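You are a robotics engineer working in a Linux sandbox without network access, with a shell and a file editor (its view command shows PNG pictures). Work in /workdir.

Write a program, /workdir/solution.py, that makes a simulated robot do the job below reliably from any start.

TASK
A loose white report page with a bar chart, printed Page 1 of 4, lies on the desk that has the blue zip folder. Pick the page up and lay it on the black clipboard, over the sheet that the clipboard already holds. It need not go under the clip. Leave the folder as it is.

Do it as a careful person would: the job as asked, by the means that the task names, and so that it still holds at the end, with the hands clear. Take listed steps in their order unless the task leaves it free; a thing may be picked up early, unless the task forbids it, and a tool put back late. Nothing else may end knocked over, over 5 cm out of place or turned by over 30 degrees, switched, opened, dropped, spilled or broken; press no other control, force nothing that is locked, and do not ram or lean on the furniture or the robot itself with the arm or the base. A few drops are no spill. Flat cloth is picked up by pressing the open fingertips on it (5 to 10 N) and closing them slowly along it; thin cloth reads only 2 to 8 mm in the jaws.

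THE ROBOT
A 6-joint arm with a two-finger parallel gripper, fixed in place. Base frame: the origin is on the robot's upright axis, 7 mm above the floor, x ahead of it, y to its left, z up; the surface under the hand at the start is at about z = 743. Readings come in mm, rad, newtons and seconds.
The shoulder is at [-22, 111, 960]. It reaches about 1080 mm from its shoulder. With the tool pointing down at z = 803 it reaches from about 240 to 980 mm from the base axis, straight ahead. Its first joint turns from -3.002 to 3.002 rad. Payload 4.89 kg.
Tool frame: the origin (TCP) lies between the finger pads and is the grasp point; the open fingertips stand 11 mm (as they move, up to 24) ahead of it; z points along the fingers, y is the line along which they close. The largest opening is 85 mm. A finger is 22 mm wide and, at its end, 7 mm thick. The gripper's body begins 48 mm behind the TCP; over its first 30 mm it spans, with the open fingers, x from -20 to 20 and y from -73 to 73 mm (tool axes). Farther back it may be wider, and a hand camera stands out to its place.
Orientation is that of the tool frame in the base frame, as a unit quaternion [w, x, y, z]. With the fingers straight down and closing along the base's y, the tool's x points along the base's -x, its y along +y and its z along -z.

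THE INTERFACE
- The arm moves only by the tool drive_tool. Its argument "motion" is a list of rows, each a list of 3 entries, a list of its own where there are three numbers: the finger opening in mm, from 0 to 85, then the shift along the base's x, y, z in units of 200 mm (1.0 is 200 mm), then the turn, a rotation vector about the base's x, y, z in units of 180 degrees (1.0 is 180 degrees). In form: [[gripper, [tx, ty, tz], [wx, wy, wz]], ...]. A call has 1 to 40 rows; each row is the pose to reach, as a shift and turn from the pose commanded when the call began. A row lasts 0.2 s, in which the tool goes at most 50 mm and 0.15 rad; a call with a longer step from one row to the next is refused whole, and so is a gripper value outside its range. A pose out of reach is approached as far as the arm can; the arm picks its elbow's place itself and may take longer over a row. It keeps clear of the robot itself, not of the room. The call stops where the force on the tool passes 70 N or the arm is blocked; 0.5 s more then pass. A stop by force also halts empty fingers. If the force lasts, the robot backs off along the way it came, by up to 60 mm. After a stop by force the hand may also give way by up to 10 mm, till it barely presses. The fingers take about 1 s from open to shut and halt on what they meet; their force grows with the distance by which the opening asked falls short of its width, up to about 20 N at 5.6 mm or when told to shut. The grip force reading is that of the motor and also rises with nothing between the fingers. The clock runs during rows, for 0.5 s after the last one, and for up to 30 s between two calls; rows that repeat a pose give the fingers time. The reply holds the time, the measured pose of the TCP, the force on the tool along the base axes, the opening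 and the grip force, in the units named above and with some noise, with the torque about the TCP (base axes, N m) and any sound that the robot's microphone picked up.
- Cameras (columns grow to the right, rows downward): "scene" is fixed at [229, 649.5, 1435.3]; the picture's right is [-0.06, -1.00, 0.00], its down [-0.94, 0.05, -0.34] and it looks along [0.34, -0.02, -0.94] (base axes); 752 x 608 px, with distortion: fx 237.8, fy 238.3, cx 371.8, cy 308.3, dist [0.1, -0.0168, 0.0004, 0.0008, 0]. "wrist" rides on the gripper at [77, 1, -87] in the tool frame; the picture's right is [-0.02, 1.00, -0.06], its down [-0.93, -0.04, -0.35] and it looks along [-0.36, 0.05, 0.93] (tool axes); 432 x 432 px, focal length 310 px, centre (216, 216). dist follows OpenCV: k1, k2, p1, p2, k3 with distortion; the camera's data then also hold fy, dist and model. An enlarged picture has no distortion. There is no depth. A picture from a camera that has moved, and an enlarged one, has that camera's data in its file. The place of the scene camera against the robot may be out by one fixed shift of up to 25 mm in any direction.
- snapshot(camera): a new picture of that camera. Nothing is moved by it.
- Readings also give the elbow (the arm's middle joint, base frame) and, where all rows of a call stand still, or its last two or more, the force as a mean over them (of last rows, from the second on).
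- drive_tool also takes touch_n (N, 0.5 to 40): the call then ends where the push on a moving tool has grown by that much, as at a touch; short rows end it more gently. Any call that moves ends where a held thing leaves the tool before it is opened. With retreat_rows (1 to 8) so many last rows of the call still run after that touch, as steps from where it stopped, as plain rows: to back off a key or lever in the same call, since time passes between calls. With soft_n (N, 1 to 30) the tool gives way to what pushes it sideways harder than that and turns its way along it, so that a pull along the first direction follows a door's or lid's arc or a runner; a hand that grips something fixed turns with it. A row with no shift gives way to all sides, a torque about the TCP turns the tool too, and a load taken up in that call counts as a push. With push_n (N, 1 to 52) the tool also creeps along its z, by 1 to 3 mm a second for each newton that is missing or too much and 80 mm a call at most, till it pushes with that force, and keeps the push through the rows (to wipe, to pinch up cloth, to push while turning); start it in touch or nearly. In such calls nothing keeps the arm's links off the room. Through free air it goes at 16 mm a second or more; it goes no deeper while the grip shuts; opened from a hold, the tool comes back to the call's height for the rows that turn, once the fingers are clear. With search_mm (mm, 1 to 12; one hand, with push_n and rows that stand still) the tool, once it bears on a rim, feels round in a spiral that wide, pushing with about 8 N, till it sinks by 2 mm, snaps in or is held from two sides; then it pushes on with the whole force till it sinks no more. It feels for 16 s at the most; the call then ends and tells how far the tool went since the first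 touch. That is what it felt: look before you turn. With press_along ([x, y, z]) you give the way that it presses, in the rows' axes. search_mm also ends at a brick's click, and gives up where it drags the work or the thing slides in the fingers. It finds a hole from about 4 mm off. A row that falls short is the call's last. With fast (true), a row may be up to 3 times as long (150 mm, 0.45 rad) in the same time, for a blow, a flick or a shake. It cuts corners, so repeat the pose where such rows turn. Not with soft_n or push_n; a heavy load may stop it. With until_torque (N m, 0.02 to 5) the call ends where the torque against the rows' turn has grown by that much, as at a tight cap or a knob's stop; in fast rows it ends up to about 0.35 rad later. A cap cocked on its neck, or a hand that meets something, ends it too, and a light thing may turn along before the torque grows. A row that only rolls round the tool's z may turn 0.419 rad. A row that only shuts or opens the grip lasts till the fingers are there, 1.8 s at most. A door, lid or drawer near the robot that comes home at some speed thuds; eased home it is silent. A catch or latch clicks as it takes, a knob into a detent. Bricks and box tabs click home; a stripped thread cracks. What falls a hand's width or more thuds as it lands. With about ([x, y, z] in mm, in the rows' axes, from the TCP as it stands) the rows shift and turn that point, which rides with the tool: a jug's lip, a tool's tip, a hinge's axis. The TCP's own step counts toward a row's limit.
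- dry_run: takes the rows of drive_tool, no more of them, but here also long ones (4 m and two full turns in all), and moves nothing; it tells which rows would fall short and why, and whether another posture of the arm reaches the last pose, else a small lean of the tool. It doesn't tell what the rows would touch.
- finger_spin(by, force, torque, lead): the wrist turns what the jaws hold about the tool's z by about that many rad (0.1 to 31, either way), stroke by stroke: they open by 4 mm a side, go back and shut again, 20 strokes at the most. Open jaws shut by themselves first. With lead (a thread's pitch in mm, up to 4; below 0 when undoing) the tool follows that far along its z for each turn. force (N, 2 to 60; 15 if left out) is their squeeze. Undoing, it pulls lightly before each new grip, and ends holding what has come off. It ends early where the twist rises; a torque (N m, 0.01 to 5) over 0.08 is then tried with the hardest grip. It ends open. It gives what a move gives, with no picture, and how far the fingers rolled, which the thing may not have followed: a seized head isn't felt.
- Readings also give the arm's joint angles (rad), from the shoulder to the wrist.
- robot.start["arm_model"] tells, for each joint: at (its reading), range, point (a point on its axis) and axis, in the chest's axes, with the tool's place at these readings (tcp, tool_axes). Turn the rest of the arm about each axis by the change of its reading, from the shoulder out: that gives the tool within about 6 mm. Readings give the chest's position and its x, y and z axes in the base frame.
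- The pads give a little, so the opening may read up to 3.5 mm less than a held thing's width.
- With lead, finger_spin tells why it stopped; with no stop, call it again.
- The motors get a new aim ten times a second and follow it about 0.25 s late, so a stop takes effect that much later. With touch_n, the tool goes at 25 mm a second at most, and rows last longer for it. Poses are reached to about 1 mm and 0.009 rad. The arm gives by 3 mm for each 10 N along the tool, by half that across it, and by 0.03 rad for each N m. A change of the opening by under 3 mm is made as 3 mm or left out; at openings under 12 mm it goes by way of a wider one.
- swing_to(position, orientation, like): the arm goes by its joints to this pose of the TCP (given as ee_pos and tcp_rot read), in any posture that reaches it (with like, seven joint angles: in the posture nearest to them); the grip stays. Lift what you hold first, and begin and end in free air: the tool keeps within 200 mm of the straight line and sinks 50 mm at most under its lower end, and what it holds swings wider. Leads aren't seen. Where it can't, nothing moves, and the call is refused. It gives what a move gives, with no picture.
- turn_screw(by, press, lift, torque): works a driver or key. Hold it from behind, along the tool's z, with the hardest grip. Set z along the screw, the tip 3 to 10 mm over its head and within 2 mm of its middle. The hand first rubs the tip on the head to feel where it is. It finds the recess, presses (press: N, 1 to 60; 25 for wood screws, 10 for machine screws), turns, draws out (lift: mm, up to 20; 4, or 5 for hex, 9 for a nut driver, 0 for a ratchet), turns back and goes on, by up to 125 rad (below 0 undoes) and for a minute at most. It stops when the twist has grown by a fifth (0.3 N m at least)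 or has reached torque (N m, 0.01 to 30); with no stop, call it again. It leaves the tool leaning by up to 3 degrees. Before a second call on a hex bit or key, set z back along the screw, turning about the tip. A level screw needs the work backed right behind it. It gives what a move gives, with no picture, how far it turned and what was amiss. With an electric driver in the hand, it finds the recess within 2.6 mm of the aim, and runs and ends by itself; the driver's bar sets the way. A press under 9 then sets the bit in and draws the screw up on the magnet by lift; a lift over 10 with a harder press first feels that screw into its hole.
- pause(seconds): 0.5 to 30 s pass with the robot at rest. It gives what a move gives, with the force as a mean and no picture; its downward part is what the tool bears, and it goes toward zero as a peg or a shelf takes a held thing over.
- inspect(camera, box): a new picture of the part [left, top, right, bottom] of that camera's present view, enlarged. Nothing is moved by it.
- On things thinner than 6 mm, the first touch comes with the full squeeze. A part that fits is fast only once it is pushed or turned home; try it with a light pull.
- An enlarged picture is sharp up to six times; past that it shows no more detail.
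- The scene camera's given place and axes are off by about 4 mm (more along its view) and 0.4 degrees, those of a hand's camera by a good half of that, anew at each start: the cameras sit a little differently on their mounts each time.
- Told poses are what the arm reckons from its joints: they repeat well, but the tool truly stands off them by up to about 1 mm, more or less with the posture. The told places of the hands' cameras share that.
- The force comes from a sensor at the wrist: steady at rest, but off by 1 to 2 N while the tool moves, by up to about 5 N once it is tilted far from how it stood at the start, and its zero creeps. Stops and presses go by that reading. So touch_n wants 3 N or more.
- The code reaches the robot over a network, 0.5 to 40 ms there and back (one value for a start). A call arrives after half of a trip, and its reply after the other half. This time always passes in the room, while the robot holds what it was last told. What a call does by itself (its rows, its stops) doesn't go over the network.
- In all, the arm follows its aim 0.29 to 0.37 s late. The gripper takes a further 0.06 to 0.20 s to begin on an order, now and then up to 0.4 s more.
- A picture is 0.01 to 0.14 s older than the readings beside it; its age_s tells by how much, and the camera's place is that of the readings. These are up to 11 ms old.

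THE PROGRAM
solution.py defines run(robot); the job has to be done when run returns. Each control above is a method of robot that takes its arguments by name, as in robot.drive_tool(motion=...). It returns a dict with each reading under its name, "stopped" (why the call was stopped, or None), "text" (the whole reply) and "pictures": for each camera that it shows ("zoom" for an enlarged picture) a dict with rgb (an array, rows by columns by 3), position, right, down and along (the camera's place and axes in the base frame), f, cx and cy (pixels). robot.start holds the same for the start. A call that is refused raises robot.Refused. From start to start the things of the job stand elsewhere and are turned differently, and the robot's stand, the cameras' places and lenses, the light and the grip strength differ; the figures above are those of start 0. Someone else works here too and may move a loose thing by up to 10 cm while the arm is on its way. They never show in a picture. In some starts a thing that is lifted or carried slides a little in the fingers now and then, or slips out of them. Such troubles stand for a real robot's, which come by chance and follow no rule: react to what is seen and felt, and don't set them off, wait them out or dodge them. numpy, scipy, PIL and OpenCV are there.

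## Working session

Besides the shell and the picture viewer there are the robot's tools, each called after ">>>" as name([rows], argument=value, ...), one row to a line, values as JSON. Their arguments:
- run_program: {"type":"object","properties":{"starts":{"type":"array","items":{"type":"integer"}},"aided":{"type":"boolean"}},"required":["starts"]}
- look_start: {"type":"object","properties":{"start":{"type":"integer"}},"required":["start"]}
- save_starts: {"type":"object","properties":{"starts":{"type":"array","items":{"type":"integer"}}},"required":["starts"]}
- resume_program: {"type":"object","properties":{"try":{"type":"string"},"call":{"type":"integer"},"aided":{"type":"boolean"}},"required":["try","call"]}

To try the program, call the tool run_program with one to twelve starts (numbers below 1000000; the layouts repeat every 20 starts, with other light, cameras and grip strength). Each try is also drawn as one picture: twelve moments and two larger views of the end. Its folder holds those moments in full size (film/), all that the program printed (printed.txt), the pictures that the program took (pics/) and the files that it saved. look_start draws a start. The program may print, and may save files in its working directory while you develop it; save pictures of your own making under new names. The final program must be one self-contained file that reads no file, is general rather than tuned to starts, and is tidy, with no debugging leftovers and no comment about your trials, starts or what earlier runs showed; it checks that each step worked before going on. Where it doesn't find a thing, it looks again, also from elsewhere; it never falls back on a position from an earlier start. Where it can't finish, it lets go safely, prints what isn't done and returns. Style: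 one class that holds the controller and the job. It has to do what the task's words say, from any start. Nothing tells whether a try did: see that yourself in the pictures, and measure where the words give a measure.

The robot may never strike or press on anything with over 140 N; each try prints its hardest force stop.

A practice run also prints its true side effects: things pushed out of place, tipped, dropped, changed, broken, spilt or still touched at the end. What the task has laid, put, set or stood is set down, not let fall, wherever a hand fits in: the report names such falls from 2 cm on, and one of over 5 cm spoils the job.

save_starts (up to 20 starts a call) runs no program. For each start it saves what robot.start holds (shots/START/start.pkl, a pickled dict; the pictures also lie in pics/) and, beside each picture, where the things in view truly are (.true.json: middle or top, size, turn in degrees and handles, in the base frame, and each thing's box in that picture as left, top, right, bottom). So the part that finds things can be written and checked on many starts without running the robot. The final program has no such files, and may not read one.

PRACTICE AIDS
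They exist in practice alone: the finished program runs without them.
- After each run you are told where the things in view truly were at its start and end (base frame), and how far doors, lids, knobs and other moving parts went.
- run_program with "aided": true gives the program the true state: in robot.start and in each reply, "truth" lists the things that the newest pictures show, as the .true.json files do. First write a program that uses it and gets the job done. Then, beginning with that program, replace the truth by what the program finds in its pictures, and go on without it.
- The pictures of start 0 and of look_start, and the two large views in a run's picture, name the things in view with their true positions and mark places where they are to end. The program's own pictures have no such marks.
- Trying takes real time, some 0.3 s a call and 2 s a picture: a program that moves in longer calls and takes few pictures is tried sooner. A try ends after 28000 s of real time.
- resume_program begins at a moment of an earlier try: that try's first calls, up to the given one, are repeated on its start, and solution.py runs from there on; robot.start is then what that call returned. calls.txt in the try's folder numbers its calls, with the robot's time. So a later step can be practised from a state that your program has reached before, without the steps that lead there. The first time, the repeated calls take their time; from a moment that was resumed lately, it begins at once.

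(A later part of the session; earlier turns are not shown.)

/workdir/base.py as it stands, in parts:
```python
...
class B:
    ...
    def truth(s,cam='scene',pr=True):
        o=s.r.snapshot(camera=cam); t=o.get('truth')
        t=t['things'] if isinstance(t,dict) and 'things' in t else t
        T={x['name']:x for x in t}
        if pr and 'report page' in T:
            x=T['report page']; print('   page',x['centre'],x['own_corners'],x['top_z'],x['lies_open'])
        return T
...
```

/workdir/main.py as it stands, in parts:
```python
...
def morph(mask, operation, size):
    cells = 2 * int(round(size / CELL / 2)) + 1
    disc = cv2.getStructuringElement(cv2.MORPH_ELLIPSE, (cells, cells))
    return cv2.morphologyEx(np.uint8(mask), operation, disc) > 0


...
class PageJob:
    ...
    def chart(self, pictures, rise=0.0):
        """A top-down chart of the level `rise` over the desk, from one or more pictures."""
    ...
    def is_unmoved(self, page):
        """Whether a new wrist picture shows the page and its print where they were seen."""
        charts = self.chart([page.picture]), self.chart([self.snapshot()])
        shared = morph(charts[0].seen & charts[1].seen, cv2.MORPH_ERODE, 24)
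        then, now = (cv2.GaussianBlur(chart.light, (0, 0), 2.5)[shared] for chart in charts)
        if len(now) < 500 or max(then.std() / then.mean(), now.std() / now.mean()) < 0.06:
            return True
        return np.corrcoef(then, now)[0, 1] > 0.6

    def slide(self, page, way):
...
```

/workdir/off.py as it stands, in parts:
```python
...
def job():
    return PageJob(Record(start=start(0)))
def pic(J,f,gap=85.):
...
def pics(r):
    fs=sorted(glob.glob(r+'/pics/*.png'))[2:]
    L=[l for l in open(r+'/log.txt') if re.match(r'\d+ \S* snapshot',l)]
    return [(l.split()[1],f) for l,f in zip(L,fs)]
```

```bash
cd /workdir && cat > t10.py <<'E'
from off import *
import sys
from multiprocessing import Pool
def f(r):
    cv2.setNumThreads(1)
    J=job(); s=int(r.split('start')[1])%20; T=truth(s); J.desk_z=T['clipboard']['foot_top_z'][0]
    F=pics(r); out=[]
    for i,(w,g) in enumerate(F):
        if 'is_unmoved' in w:
            k=max(j for j in range(i) if 'examine_page' in F[j][0])
            charts=J.chart([pic(J,F[k][1])]),J.chart([pic(J,g)])
            shared = morph(charts[0].seen & charts[1].seen, cv2.MORPH_ERODE, 24)
            a,b=(cv2.GaussianBlur(c.light,(0,0),2.5)[shared] for c in charts)
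            out.append('%.2f/%.2f,%.2f'%(np.corrcoef(a,b)[0,1],*[(~c.white[shared]).mean() for c in charts]))
    return r[5:],out[:4],shared.sum()
if __name__=='__main__':
    with Pool(2) as p:
        for n,o,k in p.map(f,sorted(sum((glob.glob(f'runs/{a}*') for a in sys.argv[1:]),[]))): print(n,k,*o)
E
python t10.py 014 016
```

```text
014_start10856 3620 0.94/0.16,0.19
014_start2000 3264 0.88/0.19,0.20
014_start21978 3443 0.90/0.13,0.17
014_start3107 2838 0.91/0.18,0.19
014_start33081 3515 0.81/0.18,0.19
014_start4223 4045 0.92/0.12,0.16
014_start44194 4057 0.89/0.12,0.16
014_start5345 3687 0.80/0.15,0.16
014_start6469 3778 0.92/0.15,0.18
014_start7591 4268 0.86/0.14,0.16
014_start8612 3792 0.95/0.16,0.19
014_start9734 3896 0.96/0.14,0.18 0.94/0.14,0.17 0.94/0.14,0.17 0.94/0.14,0.17
016_start200 3950 0.08/0.15,0.10 0.95/0.15,0.17
016_start201 3228 0.91/0.17,0.20 0.96/0.15,0.20
016_start202 3784 0.88/0.12,0.16 0.68/0.00,0.00 -0.36/0.00,0.00 -0.31/0.00,0.00
016_start203 3916 0.84/0.15,0.19 0.71/0.00,0.00 -0.31/0.00,0.00 -0.30/0.00,0.00
016_start204 3974 0.93/0.14,0.16 -0.00/0.00,0.00 -0.29/0.00,0.00 -0.36/0.00,0.00
016_start205 4448 0.89/0.12,0.15
```

```bash
cd /workdir && grep -h -A4 "^FAULT" runs/016_start20[1-4]/log.txt >/dev/null; grep -h "move>set_fingers" runs/016_start20[1-4]/log.txt | sed 's/.*gap/gap/' | tr '\n' ' '; python - <<'E'
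s=open('main.py').read()
def rep(a,b):
    global s
    assert s.count(a)==1,(s.count(a),a)
    s=s.replace(a,b)
rep('''        then, now = (cv2.GaussianBlur(chart.light, (0, 0), 2.5)[shared] for chart in charts)
        if len(now) < 500 or max(then.std() / then.mean(), now.std() / now.mean()) < 0.06:
            return True
        return np.corrcoef(then, now)[0, 1] > 0.6
''','''        if all((shared & ~chart.white).sum() <= 0.04 * shared.sum() for chart in charts):
            return True  # blank paper in both
        then, now = (cv2.GaussianBlur(chart.light, (0, 0), 2.5)[shared] for chart in charts)
        return np.corrcoef(then, now)[0, 1] > 0.55
''')
open('main.py','w').write(s)
E
sed -n '/def find_desk/,/def is_unmoved/p' main.py
```

```text
gap 14.0  gap 0.0  gap 14.1  gap 0.0  gap 14.0  gap 0.0  gap 14.5  gap 0.0      def find_desk(self):
        """Find the way to the folder's desk: by the scene camera, else by looking round."""
        folder = self.find_folder(self.chart([self.snapshot("scene")]))
        self.rise(340)
        here = bearing(self.position)
        for turn in np.radians([0, 35, -35, 70]):
            if folder is not None:
                break
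            folder = self.find_folder(self.chart([self.look_at(700 * unit(here + turn), 520, 150)]))
        if folder is None:
            raise RuntimeError("the blue folder is not to be seen")
        self.folder_bearing = bearing(folder)

    def feel_desk(self, chart):
        """Touch the roomiest bare spot within easy reach, for the desk's height."""
        room = ndimage.distance_transform_edt(chart.bare & ~chart.lines) * CELL
        radius = np.linalg.norm(self.grid, axis=-1)
        room[(radius < 520) | (radius > 760)] = 0
        if room.max() < 80:
            raise RuntimeError("there is no bare spot on the desk")
        spot = places(room == room.max())[0]
        rotation = pointing_down(bearing(spot))
        self.move((at(spot, self.desk_z + 250), rotation), (at(spot, self.desk_z + 55), rotation))
        self.touch_down(90)
        self.desk_z, self.desk_touched = self.position[2] - FINGERTIP, True
        self.rise(200)

    def survey(self, spread):
        """Look the desk over from above; gives the pictures."""
        if self.folder_bearing is None:
            self.find_desk()
        self.rise(250)
        headings = self.folder_bearing + np.radians(spread)
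        if abs(wrap(headings[-1] - bearing(self.position))) < abs(wrap(headings[0] - bearing(self.position))):
            headings = headings[::-1]
        pictures = [self.look_at(650 * unit(heading), 530) for heading in headings]
        if not self.desk_touched:
            self.feel_desk(self.chart(pictures))
        return pictures

    def true_camera(self, sheet):
        """Find the wrist camera's mounting error: half a roll moves what it sees by twice as much."""
        first, second = (self.find_sheet(self.chart([self.look_at(sheet.centre, 450, roll=roll)], SHEET_RISE))
                         for roll in (1.5, -1.5))
        if first and second and np.linalg.norm(second.centre - first.centre) < 25:
            self.camera_error = self.rotation.inv().apply(at(second.centre - first.centre) / 2)

    def examine_page(self, place, standoff=0.0):
        """Look at the page near that place until one picture shows all of it."""
        for height in (420, 460, 520):
            picture = self.look_at(place, height, standoff)
            page = self.find_page(self.chart([picture]))
            if page is not None and self.is_page_sized(page, 0.08):
                page.picture = picture
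                return page
            place = place if page is None else page.centre
        raise RuntimeError("the page is not seen lying flat")

    # ---------------------------------------------------------------- sliding

    def depths(self, edge):
        """How far in from the desk's edge each cell of a chart lies."""
        return self.grid @ np.float32(unit(edge.heading)) - edge.distance

    def grip_poses(self, edge, along_edge):
        """Over, before and at the grip on a page that overhangs the edge at that place."""
        inward = unit(edge.heading)
        grip = at((edge.distance - OVERHANG + BITE) * inward + along_edge * left_of(inward), self.desk_z - 3)
        rotation = holding_page(edge.heading, 0)
        before = grip - 55 * at(inward)
        return (before + 130 * UP, rotation), (before, rotation), (grip, rotation)

    def slide_costs(self, chart, edge, page, sheet, depths, offsets, turns):
        """How bad it is for the page to lie at each turn, depth and offset along the edge."""
        inward = self.depths(edge)
        own = page.patch | (chart.paper & morph(page.patch, cv2.MORPH_DILATE, 40))
        own = morph(own, cv2.MORPH_DILATE, 24)
        unknown = morph(~chart.seen & (inward > 0), cv2.MORPH_OPEN, 60)
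        solid = (chart.seen & ~chart.bare & (inward > 8)) | (chart.paper & (inward > -80))
        joint = (inward < FRONT_STRIP) & ~morph(solid, cv2.MORPH_OPEN, 28)
        solid = morph(solid & ~joint, cv2.MORPH_OPEN, 4) | (chart.lines & (inward > FRONT_STRIP))
        room = ndimage.distance_transform_edt((~solid | own) & ~morph(sheet.patch, cv2.MORPH_DILATE, 16)) * CELL
        cost = (30 * np.clip(1 - room / 45, 0, 1) ** 3 + 0.05 * chart.lines * ~own + 0.02 * (inward < 0)
                + 0.5 * unknown + 30 * (inward < -OVERHANG - 15))
        fine, margin = 5.0, 200.0
        area = lattice(edge.distance * unit(edge.heading), edge.heading,
                       np.arange(depths[0] - margin, depths[-1] + margin + 1, fine),
                       np.arange(offsets[0] - margin, offsets[-1] + margin + 1, fine))
        cost = np.float32(sample(cost, area))
        ticks = np.arange(-margin, margin + 1, fine)
        inner = slice(int(margin / fine), -int(margin / fine), int((depths[1] - depths[0]) / fine))
        costs = []
        for turn in turns:
            local = np.abs(lattice(np.zeros(2), -turn, ticks, ticks))
            outline = np.float32((local <= (PAGE_LENGTH / 2, PAGE_WIDTH / 2)).all(axis=-1))
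            costs.append(cv2.filter2D(cost, -1, outline)[inner, inner])
        return 1 + np.maximum(costs, 0) / 10

    def plan_slide(self, chart, edge, page, sheet, final_turn):
        """A clear way for the page to the edge: its places and the turns it has made there."""
        inward, left = unit(edge.heading), left_of(unit(edge.heading))
        pitch, turn_pitch = 15.0, np.pi / 12
        now = np.array([wrap(page.heading - edge.heading), page.centre @ inward - edge.distance,
                        page.centre @ left])
        turns = np.arange(24) * turn_pitch
        depths = PAGE_LENGTH / 2 - OVERHANG + pitch * np.arange(42)
        offsets = pitch * np.arange(-36, 56)
        costs = self.slide_costs(chart, edge, page, sheet, depths, offsets, turns)
        index = np.arange(costs.size).reshape(costs.shape)
        links = []
        for way in np.array(list(np.ndindex(3, 3, 3)))[:13] - 1:
            other = np.roll(np.pad(index, ((0, 0), (1, 1), (1, 1)), constant_values=-1), way, (0, 1, 2))
            other = other[:, 1:-1, 1:-1]
            one, two = index[other >= 0], other[other >= 0]
            links.append((np.linalg.norm(way * (2, 1, 1)) * (costs.flat[one] + costs.flat[two]) / 2, one, two))
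        weight, one, two = map(np.concatenate, zip(*links))
        first = index[int(round(now[0] / turn_pitch)) % 24, np.abs(depths - now[1]).argmin(),
                      np.abs(offsets - now[2]).argmin()]
        total, previous = dijkstra(sparse.csr_matrix((weight, (one, two)), (costs.size,) * 2),
                                   directed=False, indices=first, return_predecessors=True)

        ends = index[int(round(final_turn / turn_pitch)), 0]
        for choice in np.argsort(total[ends] + 5 * costs.flat[ends] + np.maximum(offsets + 200, 0)):
            if costs.flat[ends[choice]] < 10 and self.can_reach(*self.grip_poses(edge, offsets[choice] + 15)):
                break
        else:
            raise RuntimeError("there is no free place at the edge where the hand can take the page")
        nodes = [ends[choice]]
        while nodes[-1] != first:
            nodes.append(previous[nodes[-1]])
        if costs.flat[nodes].max() > costs.flat[first] + BLOCKED:
            raise RuntimeError("the page has no free way to the edge")
        turn, depth, offset = np.unravel_index(nodes[::-1], costs.shape)
        way = np.vstack([now, np.column_stack([turns[turn], depths[depth], offsets[offset]])])
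        way[:, 0] = np.unwrap(way[:, 0])
        way[1:-1] = ndimage.uniform_filter1d(way, 3, axis=0)[1:-1]
        return [((edge.distance + depth) * inward + offset * left, turn - now[0]) for turn, depth, offset in way]

    def is_unmoved(self, page):
```

```bash
cd /workdir && wc -l main.py && sed -n 1,400p main.py
```

```text
748 main.py
"""Lay the loose report page on the clipboard.

Paper cannot be pinched off a bare top without a crease. So the fingertips slide the page until
one short side stands out over the desk's front edge, the jaws take it there by its faces, and it
is lifted, carried hanging and unrolled over the clipboard's sheet, its head toward the clip.

Lengths are in mm and angles in rad. Places on the desk are (x, y) in the base frame.
"""
from types import SimpleNamespace as Record

import cv2
import numpy as np
from scipy import ndimage, sparse
from scipy.sparse.csgraph import dijkstra
from scipy.spatial.transform import Rotation

UP = np.array([0.0, 0.0, 1.0])
USUAL_DESK_HEIGHT = 750.0       # serves until the desk has been touched
PAGE_LENGTH, PAGE_WIDTH = 297.0, 210.0
SHEET_RISE = 6.0                # the clipboard's sheet over the desk
SHEET_SETBACK = 7.0             # its middle from the board's, away from the clip

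CELL, CHART_RANGE = 2.0, 1300.0  # top-down chart: its grid and its half width
CHART_CELLS = int(2 * CHART_RANGE / CELL)
PAPER_BLUE, FOLDER_BLUE = 0.036, 0.3  # log blue ratio over that of the bare desk

OPEN, AJAR, LOOSE, SHUT = 85.0, 56.0, 14.0, 0.0
HOLDING_GAP = 0.7               # shut jaws read more than this with paper in them
FINGERTIP = 11.0                # open fingertips ahead of the TCP
SLIDE_FORCE = 5.0
REACH = 940.0                   # from the base, with the fingers pointing down at the desk

OVERHANG = 53.0                 # of the page over the edge, for the grip
BITE = 15.0                     # of the TCP inside the page's side
SLANT = np.radians(35)          # of the fingers within the page's plane: spares the robot's stand
BLOCKED = 150.0                 # cost of a place at which the page would run into something
FRONT_STRIP = 330.0             # depth in which a faint line is a flat joint and not an upright

# Ways of the held side: (along the page from where it lies flat, over the desk, pitch in degrees).
PEEL = ((10, 57, 20), (55, 137, 45), (125, 217, 60), (220, 310, 70))
UNROLL = ((270, 305, 35), (250, 268, 35), (173, 222, 45), (88, 147, 50), (35, 77, 45), (14, 45, 45))
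CARRY_HEIGHT = 400.0

SURVEY = (24, 3, -18, -39)      # degrees from the folder's bearing
SURVEY_SHIFTS = (0, 10, -10)
ROUNDS = 8


def unit(angle):
    return np.array([np.cos(angle), np.sin(angle)])


def left_of(direction):
    return np.array([-direction[1], direction[0]])


def bearing(vector):
    return float(np.arctan2(vector[1], vector[0]))


def wrap(angle):
    return (angle + np.pi) % (2 * np.pi) - np.pi


def at(place, z=0.0):
    return np.array([place[0], place[1], z], float)


def tool_frame(z_axis, x_hint):
    y_axis = np.cross(z_axis, x_hint)
    y_axis /= np.linalg.norm(y_axis)
    return Rotation.from_matrix(np.column_stack([np.cross(y_axis, z_axis), y_axis, z_axis]))


def pointing_down(heading):
    """Fingers straight down, the camera on the side opposite to the heading."""
    return tool_frame(-UP, -at(unit(heading)))


def holding_page(heading, pitch_degrees):
    """Pads in the plane of a page that leaves them along the heading, pitched down."""
    pitch = np.radians(pitch_degrees)
    ahead = at(unit(heading)) * np.cos(pitch) - UP * np.sin(pitch)
    left = at(left_of(unit(heading)))
    return tool_frame(ahead * np.cos(SLANT) + left * np.sin(SLANT), -ahead)


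def project(picture, points):
    """Columns and rows of base-frame points; far outside for points that cannot be in view."""
    axes = np.array([picture[name] for name in ("right", "down", "along")], np.float32)
    x, y, z = np.moveaxis((points - np.float32(picture["position"])) @ axes.T, -1, 0)
    visible = np.hypot(x, y) < 2 * z
    z = np.where(visible, z, np.inf)
    x, y = x / z, y / z
    if picture.get("dist") is not None:
        k1, k2, p1, p2, k3 = map(float, picture["dist"])
        r2 = x * x + y * y
        gain = 1 + r2 * (k1 + r2 * (k2 + r2 * k3))
        x, y = (x * gain + 2 * p1 * x * y + p2 * (r2 + 2 * x * x),
                y * gain + 2 * p2 * x * y + p1 * (r2 + 2 * y * y))
    column = picture["f"] * x + picture["cx"] - 0.5
    row = picture.get("fy", picture["f"]) * y + picture["cy"] - 0.5
    return np.float32(np.where(visible, column, -1e3)), np.float32(np.where(visible, row, -1e3))


def morph(mask, operation, size):
    cells = 2 * int(round(size / CELL / 2)) + 1
    disc = cv2.getStructuringElement(cv2.MORPH_ELLIPSE, (cells, cells))
    return cv2.morphologyEx(np.uint8(mask), operation, disc) > 0


def places(mask):
    """The desk places of a chart's marked cells."""
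    return np.argwhere(mask)[:, ::-1] * CELL - CHART_RANGE


def cells_of(points):
    return np.int32(np.clip(np.rint((points + CHART_RANGE) / CELL), 0, CHART_CELLS - 1))


def sample(layer, points):
    cells = cells_of(points)
    return layer[cells[..., 1], cells[..., 0]]


def spanned(corners):
    """The mask of the chart's cells that lie between the corners."""
    return cv2.fillConvexPoly(np.zeros((CHART_CELLS,) * 2, np.uint8), cv2.convexHull(cells_of(corners)), 1) > 0


def lattice(origin, heading, along, across):
    """Places at the given distances along a heading (rows) and to its left (columns)."""
    return (origin + np.asarray(along)[:, None, None] * unit(heading)
            + np.asarray(across)[None, :, None] * left_of(unit(heading)))


def patches(mask, least_area):
    """Connected parts of a mask with their holes filled, the largest first."""
    outlines = cv2.findContours(np.uint8(mask), cv2.RETR_LIST, cv2.CHAIN_APPROX_SIMPLE)[0]
    return [cv2.drawContours(np.zeros(mask.shape, np.uint8), [outline], 0, 1, cv2.FILLED) > 0
            for outline in sorted(outlines, key=cv2.contourArea, reverse=True)
            if -cv2.contourArea(outline, oriented=True) * CELL ** 2 > least_area]


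class PageJob:
    """Moves the arm, reads the pictures and does the job."""

    def __init__(self, robot):
        self.robot = robot
        self.opening = OPEN
        self.note(robot.start)
        wrist = robot.start["pictures"]["wrist"]
        self.camera_offset = self.rotation.inv().apply(wrist["position"] - self.position)
        view = self.rotation.inv().apply(np.array(wrist["along"]))
        self.camera_error = np.zeros(3)
        self.camera_lean = float(np.arctan2(-view[0], view[2]))
        ticks = np.arange(-CHART_RANGE, CHART_RANGE, CELL, dtype=np.float32)
        self.grid = np.stack(np.meshgrid(ticks, ticks), axis=-1)
        self.desk_z = USUAL_DESK_HEIGHT
        self.desk_touched = False
        self.folder_bearing = None
        self.lifted_from = None
        self.open_desk = self.taken_desk = None

    # ---------------------------------------------------------------- moving

    def note(self, reply):
        self.reply = reply
        self.position = np.array(reply["ee_pos"], float)
        self.rotation = Rotation.from_quat(np.roll(reply["tcp_rot"], -1))

    def rows(self, poses, step=45.0, turn_step=0.13):
        """Rows that lead through the poses, each a position and a rotation."""
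        rows, position, rotation = [], self.position, self.rotation
        for next_position, next_rotation in poses:
            shift, turn = next_position - position, (next_rotation * rotation.inv()).as_rotvec()
            count = int(max(np.linalg.norm(shift) / step, np.linalg.norm(turn) / turn_step)) + 1
            for share in np.arange(1, count + 1) / count:
                rows.append((position + share * shift, Rotation.from_rotvec(share * turn) * rotation))
            position, rotation = next_position, next_rotation
        return rows

    def motion(self, rows):
        return [[self.opening, ((position - self.position) / 200).tolist(),
                 ((rotation * self.rotation.inv()).as_rotvec() / np.pi).tolist()]
                for position, rotation in rows]

    def move(self, *poses, step=45.0, turn_step=0.13, **options):
        """Go through the poses; raises if the arm is stopped or does not get there."""
        rows = self.rows(poses, step, turn_step)
        for first in range(0, len(rows), 40):
            self.note(self.robot.drive_tool(motion=self.motion(rows[first:first + 40]), **options))
            if self.reply["stopped"]:
                raise RuntimeError(self.reply["stopped"])
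        if np.linalg.norm(self.position - rows[-1][0]) > 10:
            raise RuntimeError("the arm fell short of its aim")

    def can_reach(self, *poses):
        rows = self.rows(poses, step=150.0, turn_step=0.5)
        return "would fall short" not in self.robot.dry_run(motion=self.motion(rows))["text"]

    def set_fingers(self, opening, rows=1):
        openings = np.linspace(self.opening, opening, rows + 1)[1:].tolist() + [opening]
        self.opening = opening
        self.note(self.robot.drive_tool(motion=[[gap, [0, 0, 0], [0, 0, 0]] for gap in openings]))

    def rise(self, height):
        if self.position[2] < self.desk_z + height - 5:
            self.move((at(self.position, self.desk_z + height), self.rotation), step=30.0)

    def touch_down(self, depth):
        """Lower the fingertips until they bear lightly on what is under them."""
        rows = self.rows([(self.position - depth * UP, self.rotation)], step=2.5)
        self.note(self.robot.drive_tool(motion=self.motion(rows), touch_n=3.5))
        if not self.reply["stopped"]:
            raise RuntimeError("the fingertips found nothing to touch")
        self.note(self.robot.drive_tool(motion=[[self.opening, [0, 0, 0], [0, 0, 0]]] * 5,
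                                        push_n=SLIDE_FORCE))

    def holds_page(self):
        return self.opening == SHUT and self.reply["finger_gap"] > HOLDING_GAP

    # ---------------------------------------------------------------- looking

    def snapshot(self, camera="wrist"):
        """A picture, with the mask of the pixels that the fingers or a page seen edge on hide."""
        picture = dict(self.robot.snapshot(camera=camera)["pictures"][camera])
        pad = self.reply["finger_gap"] / 2
        tip = FINGERTIP + 3 if self.opening == OPEN else 27.0
        parts = [(14, ((pad - 3, tip), (pad + 11, tip), (pad - 3, -45), (pad + 30, -45))),
                 (16, ((pad, tip - 45), (pad + 40, tip - 55), (pad, -60), (78, -60))),
                 (20, ((0, -48), (75, -48)))]  # each a half width in x and corners in y and z
        if self.holds_page():
            parts.append((200, ((0, 200), (14, 200))))
        hidden = np.zeros(picture["rgb"].shape[:2], np.uint8)
        for half, part in parts if camera == "wrist" else ():
            for side in (-1, 1):
                corners = [(x, side * y, z) for x in (-half, half) for y, z in part]
                pixels = np.stack(project(picture, self.position + self.rotation.apply(corners)), 1)
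                cv2.fillConvexPoly(hidden, cv2.convexHull(np.int32(pixels[pixels[:, 0] > -1e3])), 1)
        picture["hidden"] = cv2.dilate(hidden, np.ones((9, 9), np.uint8)) > 0
        picture["hand"] = self.rotation if camera == "wrist" else None
        return picture

    def look_at(self, place, height, standoff=0.0, roll=0.0):
        """A wrist picture of a place, from as nearly over it as the arm can get."""
        outward = unit(bearing(place))
        for further in (0, 50, -50, 100, -100, 150, 200, 275, 350, 450):
            back = standoff + further
            lean = np.arctan2(back, height) + np.radians(5) - self.camera_lean
            rotation = tool_frame(at(outward) * np.sin(lean) - UP * np.cos(lean), -at(outward))
            sight = at(back * outward, -height)
            rotation = Rotation.from_rotvec(roll * sight / np.linalg.norm(sight)) * rotation
            position = at(place, self.desk_z) - sight - rotation.apply(self.camera_offset)
            if self.can_reach((position, rotation), (position + 15 * at(outward), rotation)):
                self.move((position, rotation), (position, rotation), (position, rotation))
                return self.snapshot()
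        raise RuntimeError("no viewpoint is in reach")

    def chart(self, pictures, rise=0.0):
        """A top-down chart of the level `rise` over the desk, from one or more pictures."""
        level = np.dstack([self.grid, np.full(self.grid.shape[:2], self.desk_z + rise, np.float32)])
        layers = np.zeros(level.shape, np.float32)
        nearest = np.full(level.shape[:2], np.inf, np.float32)
        for picture in pictures:
            image = np.dstack([self.features(picture), ~picture["hidden"]])
            error = 0 if picture["hand"] is None else np.float32(picture["hand"].apply(self.camera_error))
            mapped = cv2.remap(image, *project(picture, level + error), cv2.INTER_LINEAR)
            distance = np.linalg.norm(level - np.float32(picture["position"]), axis=-1)
            better = (mapped[..., 3] > 0.999) & (distance < nearest)
            layers[better], nearest[better] = mapped[better, :3], distance[better]
        light, blue, slope = np.moveaxis(layers, -1, 0)
        seen = np.isfinite(nearest)
        bright = seen & (light > 0.52)
        white = light > np.maximum(0.62, 0.75 * ndimage.maximum_filter(light, 13))
        paper = morph(white & (blue > PAPER_BLUE) & (blue < FOLDER_BLUE), cv2.MORPH_OPEN, 4)
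        return Record(seen=seen, light=light, blue=blue, lines=slope > 0.018, dark=seen & ~bright,
                      bare=bright & (blue <= PAPER_BLUE), white=white, paper=morph(paper, cv2.MORPH_CLOSE, 4))

    @staticmethod
    def features(picture):
        """Brightness and blueness against the bare desk, and the steepness of colour changes."""
        rgb = np.float32(picture["rgb"]) + 4
        light = cv2.GaussianBlur(rgb.mean(axis=2), (0, 0), 0.6)
        logs = np.log(cv2.GaussianBlur(rgb, (0, 0), 1.3))
        blue = logs[..., 2] - logs[..., :2].mean(axis=2)
        bright = ~picture["hidden"] & (light > 0.6 * np.percentile(light, 90))
        desk = bright & (np.abs(blue - np.percentile(blue[bright], 25)) < PAPER_BLUE)
        logs = cv2.GaussianBlur(logs, (0, 0), 1.5)
        slope = np.hypot(*np.gradient(logs, axis=(0, 1))).max(axis=2)
        return np.dstack([light / np.median(light[desk]), blue - np.median(blue[desk]), slope])

    def find_folder(self, chart):
        away = np.linalg.norm(self.grid, axis=-1) > 450
        blue = morph(away & chart.seen & (chart.blue > FOLDER_BLUE), cv2.MORPH_OPEN, 24)
        for patch in patches(blue, 8000):
            around = morph(patch, cv2.MORPH_DILATE, 120) & ~patch & chart.seen
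            if np.median(chart.light[patch]) < 0.7 and chart.dark[around].mean() < 0.6:
                return places(patch).mean(axis=0)
        return None

    @staticmethod
    def find_edge(chart):
        """The desk's front edge: the heading of its inward normal and its distance from the base."""
        tops = patches(morph(morph(chart.bare, cv2.MORPH_OPEN, 20) | chart.paper, cv2.MORPH_CLOSE, 16), 20000)
        if not tops:
            return None
        top = tops[0] & morph(chart.bare, cv2.MORPH_OPEN, 20)
        rim = places(morph(top, cv2.MORPH_DILATE, 8) & chart.seen & ~chart.dark
                     & morph(chart.dark, cv2.MORPH_DILATE, 4))
        inside = places(top)[::50]
        best = np.zeros(len(rim), bool)
        for heading in np.radians(np.arange(0, 360, 0.5)) if len(inside) else ():
            depth = rim @ unit(heading)
            front = (depth > 0) & (depth < np.percentile(inside @ unit(heading), 4))
            if front.sum() > best.sum():
                mode = np.convolve(np.bincount(depth[front].astype(int)), np.ones(5), "same").argmax()
                on_line = np.abs(depth - mode) < 4
                best = on_line if on_line.sum() > best.sum() else best
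        if best.sum() < 40:
            return None
        middle = rim[best].mean(axis=0)
        normal = np.linalg.svd(rim[best] - middle, full_matrices=False)[2][1]
        normal *= np.sign(normal @ middle)
        return Record(heading=bearing(normal), distance=float(normal @ middle) - CELL / 2)

    @staticmethod
    def find_papers(chart, mask):
        """Rectangles fitted to the mask's large patches, each with its heading along its length."""
        papers = []
        for patch in patches(mask, 12000):
            patch = morph(patch, cv2.MORPH_OPEN, 20)
            rim = places(patch & ~morph(patch, cv2.MORPH_ERODE, 4))
            if len(rim) < 100:
                continue
            centre, size, degrees = cv2.minAreaRect(np.float32(rim))
            heading = np.radians(degrees + (90 if size[1] > size[0] else 0))
            centre, half = np.array(centre), np.array([max(size), min(size)]) / 2
            for tolerance in (12, 8, 5, 4):
                axes = np.array([unit(heading), left_of(unit(heading))])
                local = (rim - centre) @ axes.T
                miss = np.abs(local) - half
                end = miss[:, 0] > miss[:, 1]
                normal = np.sign(local) * np.column_stack([end, ~end])
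                lever = local[:, 0] * normal[:, 1] - local[:, 1] * normal[:, 0]
                near = np.abs(miss.max(axis=1)) < tolerance
                change = np.linalg.lstsq(np.column_stack([normal, end, ~end, lever])[near],
                                         miss.max(axis=1)[near], rcond=None)[0]
                centre, half, heading = centre + change[:2] @ axes, half + change[2:4], heading + change[4]
            outside = rim[:, None] + (normal @ axes)[:, None] * np.arange(2, 10, 2)[:, None]
            light = np.median(chart.light[patch])
            frame = sample(chart.seen & (chart.light < 0.6 * light), outside)
            corners = lattice(centre, heading, (-half[0], half[0]), (-half[1], half[1])).reshape(4, 2)
            papers.append(Record(centre=centre, heading=heading, patch=spanned(corners), light=light,
                                 length=2 * half[0], width=2 * half[1],
                                 whole=sample(chart.seen, outside).all(axis=1).mean() > 0.85,
                                 framed=frame.any(axis=1).mean() > 0.6))
        return papers

    @staticmethod
    def is_page_sized(paper, tolerance):
        return (paper.whole and abs(paper.length / PAGE_LENGTH - 1) < tolerance
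                and abs(paper.width / PAGE_WIDTH - 1) < tolerance)

    def find_sheet(self, chart):
        """The clipboard's sheet, known by its black frame; its heading points to the clip."""
        for paper in self.find_papers(chart, chart.white) + self.find_papers(chart, chart.paper):
            if paper.framed and self.is_page_sized(paper, 0.18):
                end, across = paper.length / 2 - np.arange(4, 20, 2), np.arange(-36, 37, 2)
                metal = chart.seen & (np.abs(chart.light / paper.light - 1) > 0.3)
                ahead, behind = (sample(metal, lattice(paper.centre, paper.heading, way * end, across)).mean()
                                 for way in (1, -1))
                if abs(ahead - behind) > 0.1:
                    paper.heading += np.pi * (behind > ahead)
                    paper.dark_share = self.dark_share(chart, paper)
                    return paper
        return None

    @staticmethod
    def dark_share(chart, sheet):
        """How much of the sheet's head is dark with its clip and its title."""
        head = lattice(sheet.centre, sheet.heading, sheet.length / 2 - np.arange(8, 80, 2), np.arange(-70, 71, 2))
        light = sample(chart.light, head)
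        return np.mean(sample(chart.seen, head) & (light < 0.6 * np.percentile(light, 75)))

    def find_page(self, chart):
        """The loose page; where its print shows, its heading points to its head."""
        for paper in self.find_papers(chart, chart.paper):
            if not paper.framed:
                along, across = np.arange(-100, 101, CELL), np.arange(-90, 91, CELL)
                light = sample(chart.light, lattice(paper.centre, paper.heading, along, across))
                ink = morph((light > 0) & (light < 0.6 * np.percentile(light, 75)), cv2.MORPH_OPEN, 8)
                breadth = ink.sum(axis=1) * CELL
                paper.face_up = breadth.sum() * CELL > 300
                bars = breadth * (breadth < 100)
                paper.heading += np.pi * (bars @ along > 0)  # the chart is on the lower half
                return paper
        return None

    def find_desk(self):
```

```bash
cd /workdir && sed -n 400,800p main.py
```

```text
    def find_desk(self):
        """Find the way to the folder's desk: by the scene camera, else by looking round."""
        folder = self.find_folder(self.chart([self.snapshot("scene")]))
        self.rise(340)
        here = bearing(self.position)
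        for turn in np.radians([0, 35, -35, 70]):
            if folder is not None:
                break
            folder = self.find_folder(self.chart([self.look_at(700 * unit(here + turn), 520, 150)]))
        if folder is None:
            raise RuntimeError("the blue folder is not to be seen")
        self.folder_bearing = bearing(folder)

    def feel_desk(self, chart):
        """Touch the roomiest bare spot within easy reach, for the desk's height."""
        room = ndimage.distance_transform_edt(chart.bare & ~chart.lines) * CELL
        radius = np.linalg.norm(self.grid, axis=-1)
        room[(radius < 520) | (radius > 760)] = 0
        if room.max() < 80:
            raise RuntimeError("there is no bare spot on the desk")
        spot = places(room == room.max())[0]
        rotation = pointing_down(bearing(spot))
        self.move((at(spot, self.desk_z + 250), rotation), (at(spot, self.desk_z + 55), rotation))
        self.touch_down(90)
        self.desk_z, self.desk_touched = self.position[2] - FINGERTIP, True
        self.rise(200)

    def survey(self, spread):
        """Look the desk over from above; gives the pictures."""
        if self.folder_bearing is None:
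            self.find_desk()
        self.rise(250)
        headings = self.folder_bearing + np.radians(spread)
        if abs(wrap(headings[-1] - bearing(self.position))) < abs(wrap(headings[0] - bearing(self.position))):
            headings = headings[::-1]
        pictures = [self.look_at(650 * unit(heading), 530) for heading in headings]
        if not self.desk_touched:
            self.feel_desk(self.chart(pictures))
        return pictures

    def true_camera(self, sheet):
        """Find the wrist camera's mounting error: half a roll moves what it sees by twice as much."""
        first, second = (self.find_sheet(self.chart([self.look_at(sheet.centre, 450, roll=roll)], SHEET_RISE))
                         for roll in (1.5, -1.5))
        if first and second and np.linalg.norm(second.centre - first.centre) < 25:
            self.camera_error = self.rotation.inv().apply(at(second.centre - first.centre) / 2)

    def examine_page(self, place, standoff=0.0):
        """Look at the page near that place until one picture shows all of it."""
        for height in (420, 460, 520):
            picture = self.look_at(place, height, standoff)
            page = self.find_page(self.chart([picture]))
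            if page is not None and self.is_page_sized(page, 0.08):
                page.picture = picture
                return page
            place = place if page is None else page.centre
        raise RuntimeError("the page is not seen lying flat")

    # ---------------------------------------------------------------- sliding

    def depths(self, edge):
        """How far in from the desk's edge each cell of a chart lies."""
        return self.grid @ np.float32(unit(edge.heading)) - edge.distance

    def grip_poses(self, edge, along_edge):
        """Over, before and at the grip on a page that overhangs the edge at that place."""
        inward = unit(edge.heading)
        grip = at((edge.distance - OVERHANG + BITE) * inward + along_edge * left_of(inward), self.desk_z - 3)
        rotation = holding_page(edge.heading, 0)
        before = grip - 55 * at(inward)
        return (before + 130 * UP, rotation), (before, rotation), (grip, rotation)

    def slide_costs(self, chart, edge, page, sheet, depths, offsets, turns):
        """How bad it is for the page to lie at each turn, depth and offset along the edge."""
        inward = self.depths(edge)
        own = page.patch | (chart.paper & morph(page.patch, cv2.MORPH_DILATE, 40))
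        own = morph(own, cv2.MORPH_DILATE, 24)
        unknown = morph(~chart.seen & (inward > 0), cv2.MORPH_OPEN, 60)
        solid = (chart.seen & ~chart.bare & (inward > 8)) | (chart.paper & (inward > -80))
        joint = (inward < FRONT_STRIP) & ~morph(solid, cv2.MORPH_OPEN, 28)
        solid = morph(solid & ~joint, cv2.MORPH_OPEN, 4) | (chart.lines & (inward > FRONT_STRIP))
        room = ndimage.distance_transform_edt((~solid | own) & ~morph(sheet.patch, cv2.MORPH_DILATE, 16)) * CELL
        cost = (30 * np.clip(1 - room / 45, 0, 1) ** 3 + 0.05 * chart.lines * ~own + 0.02 * (inward < 0)
                + 0.5 * unknown + 30 * (inward < -OVERHANG - 15))
        fine, margin = 5.0, 200.0
        area = lattice(edge.distance * unit(edge.heading), edge.heading,
                       np.arange(depths[0] - margin, depths[-1] + margin + 1, fine),
                       np.arange(offsets[0] - margin, offsets[-1] + margin + 1, fine))
        cost = np.float32(sample(cost, area))
        ticks = np.arange(-margin, margin + 1, fine)
        inner = slice(int(margin / fine), -int(margin / fine), int((depths[1] - depths[0]) / fine))
        costs = []
        for turn in turns:
            local = np.abs(lattice(np.zeros(2), -turn, ticks, ticks))
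            outline = np.float32((local <= (PAGE_LENGTH / 2, PAGE_WIDTH / 2)).all(axis=-1))
            costs.append(cv2.filter2D(cost, -1, outline)[inner, inner])
        return 1 + np.maximum(costs, 0) / 10

    def plan_slide(self, chart, edge, page, sheet, final_turn):
        """A clear way for the page to the edge: its places and the turns it has made there."""
        inward, left = unit(edge.heading), left_of(unit(edge.heading))
        pitch, turn_pitch = 15.0, np.pi / 12
        now = np.array([wrap(page.heading - edge.heading), page.centre @ inward - edge.distance,
                        page.centre @ left])
        turns = np.arange(24) * turn_pitch
        depths = PAGE_LENGTH / 2 - OVERHANG + pitch * np.arange(42)
        offsets = pitch * np.arange(-36, 56)
        costs = self.slide_costs(chart, edge, page, sheet, depths, offsets, turns)
        index = np.arange(costs.size).reshape(costs.shape)
        links = []
        for way in np.array(list(np.ndindex(3, 3, 3)))[:13] - 1:
            other = np.roll(np.pad(index, ((0, 0), (1, 1), (1, 1)), constant_values=-1), way, (0, 1, 2))
            other = other[:, 1:-1, 1:-1]
            one, two = index[other >= 0], other[other >= 0]
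            links.append((np.linalg.norm(way * (2, 1, 1)) * (costs.flat[one] + costs.flat[two]) / 2, one, two))
        weight, one, two = map(np.concatenate, zip(*links))
        first = index[int(round(now[0] / turn_pitch)) % 24, np.abs(depths - now[1]).argmin(),
                      np.abs(offsets - now[2]).argmin()]
        total, previous = dijkstra(sparse.csr_matrix((weight, (one, two)), (costs.size,) * 2),
                                   directed=False, indices=first, return_predecessors=True)

        ends = index[int(round(final_turn / turn_pitch)), 0]
        for choice in np.argsort(total[ends] + 5 * costs.flat[ends] + np.maximum(offsets + 200, 0)):
            if costs.flat[ends[choice]] < 10 and self.can_reach(*self.grip_poses(edge, offsets[choice] + 15)):
                break
        else:
            raise RuntimeError("there is no free place at the edge where the hand can take the page")
        nodes = [ends[choice]]
        while nodes[-1] != first:
            nodes.append(previous[nodes[-1]])
        if costs.flat[nodes].max() > costs.flat[first] + BLOCKED:
            raise RuntimeError("the page has no free way to the edge")
        turn, depth, offset = np.unravel_index(nodes[::-1], costs.shape)
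        way = np.vstack([now, np.column_stack([turns[turn], depths[depth], offsets[offset]])])
        way[:, 0] = np.unwrap(way[:, 0])
        way[1:-1] = ndimage.uniform_filter1d(way, 3, axis=0)[1:-1]
        return [((edge.distance + depth) * inward + offset * left, turn - now[0]) for turn, depth, offset in way]

    def is_unmoved(self, page):
        """Whether a new wrist picture shows the page and its print where they were seen."""
        charts = self.chart([page.picture]), self.chart([self.snapshot()])
        shared = morph(charts[0].seen & charts[1].seen, cv2.MORPH_ERODE, 24)
        if all((shared & ~chart.white).sum() <= 0.04 * shared.sum() for chart in charts):
            return True  # blank paper in both
        then, now = (cv2.GaussianBlur(chart.light, (0, 0), 2.5)[shared] for chart in charts)
        return np.corrcoef(then, now)[0, 1] > 0.55

    def slide(self, page, way):
        """Press the open fingertips on the page and lead it along the way.

        A page whose middle is out of reach is only drawn nearer; then the result is False.
        """
        turns = [turn for _, turn in way]
        heading = bearing(page.centre + way[-1][0]) - (min(turns) + max(turns)) / 2
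        outward = unit(bearing(page.centre))
        for nearer in (0, 40, 80, 110):
            spot = page.centre - nearer * outward
            rotation = pointing_down(bearing(spot) if nearer else heading)
            over = (at(spot - 40 * outward, self.desk_z + 150), rotation)
            if self.can_reach(over, (at(spot + 15 * outward, self.desk_z + 25), rotation)):
                break
        else:
            raise RuntimeError("the page is out of reach")
        self.move(over, (at(spot, self.desk_z + 25), rotation), step=35.0)
        if not self.is_unmoved(page):
            raise RuntimeError("the page has been moved")
        self.touch_down(25)
        poses = []
        for place, turn in way[:8] if nearer else way:
            spin = Rotation.from_rotvec(turn * UP)
            poses.append((at(place, self.position[2]) + spin.apply(at(self.position[:2] - page.centre)),
                          spin * self.rotation))
        for first in range(0, len(poses), 10):
            self.move(*poses[first:first + 10], step=16.0, turn_step=0.1, push_n=SLIDE_FORCE)
        self.rise(150)
        return not nearer

    def pull_clear(self, chart):
        """Draw a page that lies partly on other things out onto the open desk; False if there is none."""
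        room = ndimage.distance_transform_edt(self.open_desk) * CELL
        room = np.minimum(room, REACH - np.linalg.norm(self.grid, axis=-1))
        for patch in patches(morph(chart.paper, cv2.MORPH_CLOSE, 12), 6000):
            holds = places(morph(patch, cv2.MORPH_ERODE, 28) & (room > 24))
            if len(holds) == 0 or (patch & self.taken_desk).sum() * CELL ** 2 < 1000:
                continue
            way = [holds[np.linalg.norm(holds - places(patch & self.open_desk).mean(axis=0), axis=1).argmin()]]
            for _ in range(20):
                steps = way[-1] + 15 * unit(np.arange(24) * np.pi / 12).T
                if sample(room, steps).max() > sample(room, way[-1]):
                    way.append(steps[sample(room, steps).argmax()])
            self.opening = LOOSE
            rotation = pointing_down(bearing(way[0]))
            self.move((at(way[0], self.desk_z + 150), rotation), (at(way[0], self.desk_z + 65), rotation))
            self.touch_down(55)
            self.move(*[(at(place, self.position[2]), rotation) for place in way], push_n=SLIDE_FORCE)
            self.free_hand()
            return True
        return False

    # ---------------------------------------------------------------- taking and laying

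    def pick_up(self, place, edge):
        """Take the page that overhangs the edge near that place, and lift it until it hangs free."""
        page = self.examine_page(place)
        inward, left = unit(edge.heading), left_of(unit(edge.heading))
        along = unit(page.heading) * np.sign(unit(page.heading) @ inward)
        side = page.centre + along * (page.length / 2 - PAGE_LENGTH)  # the near side droops
        overhang = edge.distance - side @ inward
        if abs(overhang - OVERHANG) > 9 or abs(along @ left) > 0.1:
            raise RuntimeError("the page does not overhang the edge as it should")
        edge = Record(heading=bearing(along), distance=side @ along + OVERHANG)
        over, before, grip = self.grip_poses(edge, side @ left_of(along))
        self.opening = AJAR
        self.move(over, before)
        self.move(grip, step=10.0)
        self.set_fingers(SHUT, rows=4)
        if not self.holds_page():
            self.set_fingers(AJAR)
            self.move(before, over, step=20.0)
            raise RuntimeError("the jaws missed the page")
        self.lifted_from = Record(centre=side + along * (PAGE_LENGTH / 2 + OVERHANG + 10), heading=edge.heading)
        self.carry(*self.page_way(grip[0][:2], edge.heading, PEEL))

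    def page_way(self, flat_grip, heading, way, turn_over=False):
        """The poses of a way of the held side; `turn_over` leans the hand over to the other side."""
        return [(at(flat_grip + ahead * unit(heading), self.desk_z + height),
                 holding_page(heading + np.pi, 180 - pitch) if turn_over else holding_page(heading, pitch))
                for ahead, height, pitch in way]

    def carry(self, *poses):
        """Go through the poses with a soft start and stop, so that the page does not swing."""
        rows = self.rows(poses, step=1.0, turn_step=0.004)
        shares = (1 - np.cos(np.linspace(0, np.pi, 36))) / 2
        self.move(*[rows[round(share * (len(rows) - 1))] for share in shares])
        if not self.holds_page():
            raise RuntimeError("the page has slipped out of the fingers")

    def laying_way(self, centre, heading, turn_over=False):
        """The poses that lay the page down there; at the arm's limit it is set down short and pushed on."""
        flat_grip = centre - (PAGE_LENGTH / 2 - BITE) * unit(heading)
        for share in (1.0, 0.9, 0.75, 0.6):
            way = [(ahead * share, height, pitch) for ahead, height, pitch in UNROLL]
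            poses = self.page_way(flat_grip, heading, way, turn_over)
            if self.can_reach(*poses):
                return poses
        raise RuntimeError("the place for the page is out of reach")

    def lay_down(self, poses, heading):
        """Set the hanging side down, unroll the page backward from there and draw the finger out."""
        self.carry(poses[0])
        self.carry(*poses[1:])
        self.set_fingers(LOOSE)
        self.move((self.position - 55 * at(unit(heading)) + 15 * UP, self.rotation), step=6.0)
        self.rise(160)

    def lay_on_sheet(self, sheet, edge, turn_over):
        """Carry the page to the clipboard, seeing where that now is, and lay it there."""
        left = left_of(unit(edge.heading))
        along = unit(sheet.heading) * np.sign(unit(sheet.heading) @ left)
        pictures = []
        for aside, short in ((160, 170), (60, 170), (120, 90), (20, 90), (240, 190), (120, 290), (20, 290)):
            viewpoint = at(sheet.centre - aside * left_of(along) - short * along, self.desk_z + CARRY_HEIGHT)
            pose = (viewpoint, holding_page(bearing(along) - np.pi / 2, 90))
            if not self.can_reach(pose):
                continue
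            self.carry(pose)
            pictures.append(self.snapshot())
            for recent in (pictures[-1:], pictures):
                found = self.find_sheet(self.chart(recent, SHEET_RISE))
                if found and abs(found.length - sheet.length) + abs(found.width - sheet.width) < 14:
                    heading = found.heading + np.pi * (unit(found.heading) @ left < 0)
                    middle = found.centre + SHEET_SETBACK * unit(found.heading)
                    self.lay_down(self.laying_way(middle, heading, turn_over), heading)
                    return found
        raise RuntimeError("the clipboard is not to be seen")

    def lies_on(self, sheet):
        """Whether the page is seen covering the sheet and standing out from it nowhere by much."""
        chart = self.chart([self.look_at(sheet.centre, 480)], SHEET_RISE)
        beside = morph(sheet.patch, cv2.MORPH_DILATE, 110) & ~morph(sheet.patch, cv2.MORPH_DILATE, 70)
        standing_out = (morph(chart.paper, cv2.MORPH_OPEN, 24) & beside).sum() * CELL ** 2
        return standing_out < 600 and self.dark_share(chart, sheet) < 0.6 * sheet.dark_share

    # ---------------------------------------------------------------- the job

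    def free_hand(self):
        """Get the hand empty and clear; a page still held is laid back where it was taken."""
        if self.holds_page():
            self.rise(CARRY_HEIGHT)
            self.lay_down(self.laying_way(self.lifted_from.centre, self.lifted_from.heading),
                          self.lifted_from.heading)
        if self.position[2] < self.desk_z + 100:
            self.move((self.position - 65 * self.rotation.apply(UP), self.rotation), step=15.0)
        self.rise(160)
        self.set_fingers(OPEN)

    def note_open_desk(self, chart, edge, page, sheet):
        """Keep in mind where the desk is free, for the page may come to hide that."""
        board = morph(sheet.patch, cv2.MORPH_DILATE, 32)
        free = morph(chart.bare | morph(page.patch, cv2.MORPH_DILATE, 20), cv2.MORPH_CLOSE, 24)
        self.open_desk = free & ~board & (self.depths(edge) > 0)
        self.taken_desk = chart.seen & ~self.open_desk & (self.depths(edge) > 0)

    def attempt(self, spread):
        """One go at the job from however things lie; raises where a step does not work."""
        pictures = self.survey(spread)
        if self.lifted_from and self.pull_clear(self.chart(pictures)):
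            raise RuntimeError("the page had to be pulled off other things")
        sheet = self.find_sheet(self.chart(pictures, SHEET_RISE))
        if sheet and not self.camera_error.any():
            self.true_camera(sheet)
        chart = self.chart(pictures)
        page, edge = self.find_page(chart), self.find_edge(chart)
        for thing, name in ((page, "page"), (sheet, "clipboard"), (edge, "desk's edge")):
            if thing is None:
                raise RuntimeError(f"the {name} is not to be seen")
        page = self.examine_page(page.centre, 100)
        chart = self.chart(pictures + [page.picture])
        self.note_open_desk(chart, edge, page, sheet)

        # The side that is taken ends at the clipboard's right end.
        clip_on_right = unit(sheet.heading) @ left_of(unit(edge.heading)) < 0
        way = self.plan_slide(chart, edge, page, sheet, np.pi * clip_on_right)
        if not self.slide(page, way):
            raise RuntimeError("the page lay too far off to be slid in one go")
        self.pick_up(way[-1][0], edge)
        sheet = self.lay_on_sheet(sheet, edge, turn_over=not page.face_up)
        self.free_hand()
        if not self.lies_on(sheet):
            raise RuntimeError("the page is not seen covering the sheet")

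    def run(self):
        for number in range(ROUNDS):
            try:
                self.free_hand()
                self.attempt(np.add(SURVEY, SURVEY_SHIFTS[number % len(SURVEY_SHIFTS)]))
                print("Done: the page lies on the clipboard's sheet.")
                return
            except (RuntimeError, self.robot.Refused) as trouble:
                print(f"Trouble: {trouble}")
        try:
            self.free_hand()
        except (RuntimeError, self.robot.Refused):
            self.set_fingers(OPEN)
        print("Not done: the page is not seen lying on the clipboard's sheet.")


def run(robot):
    PageJob(robot).run()
```

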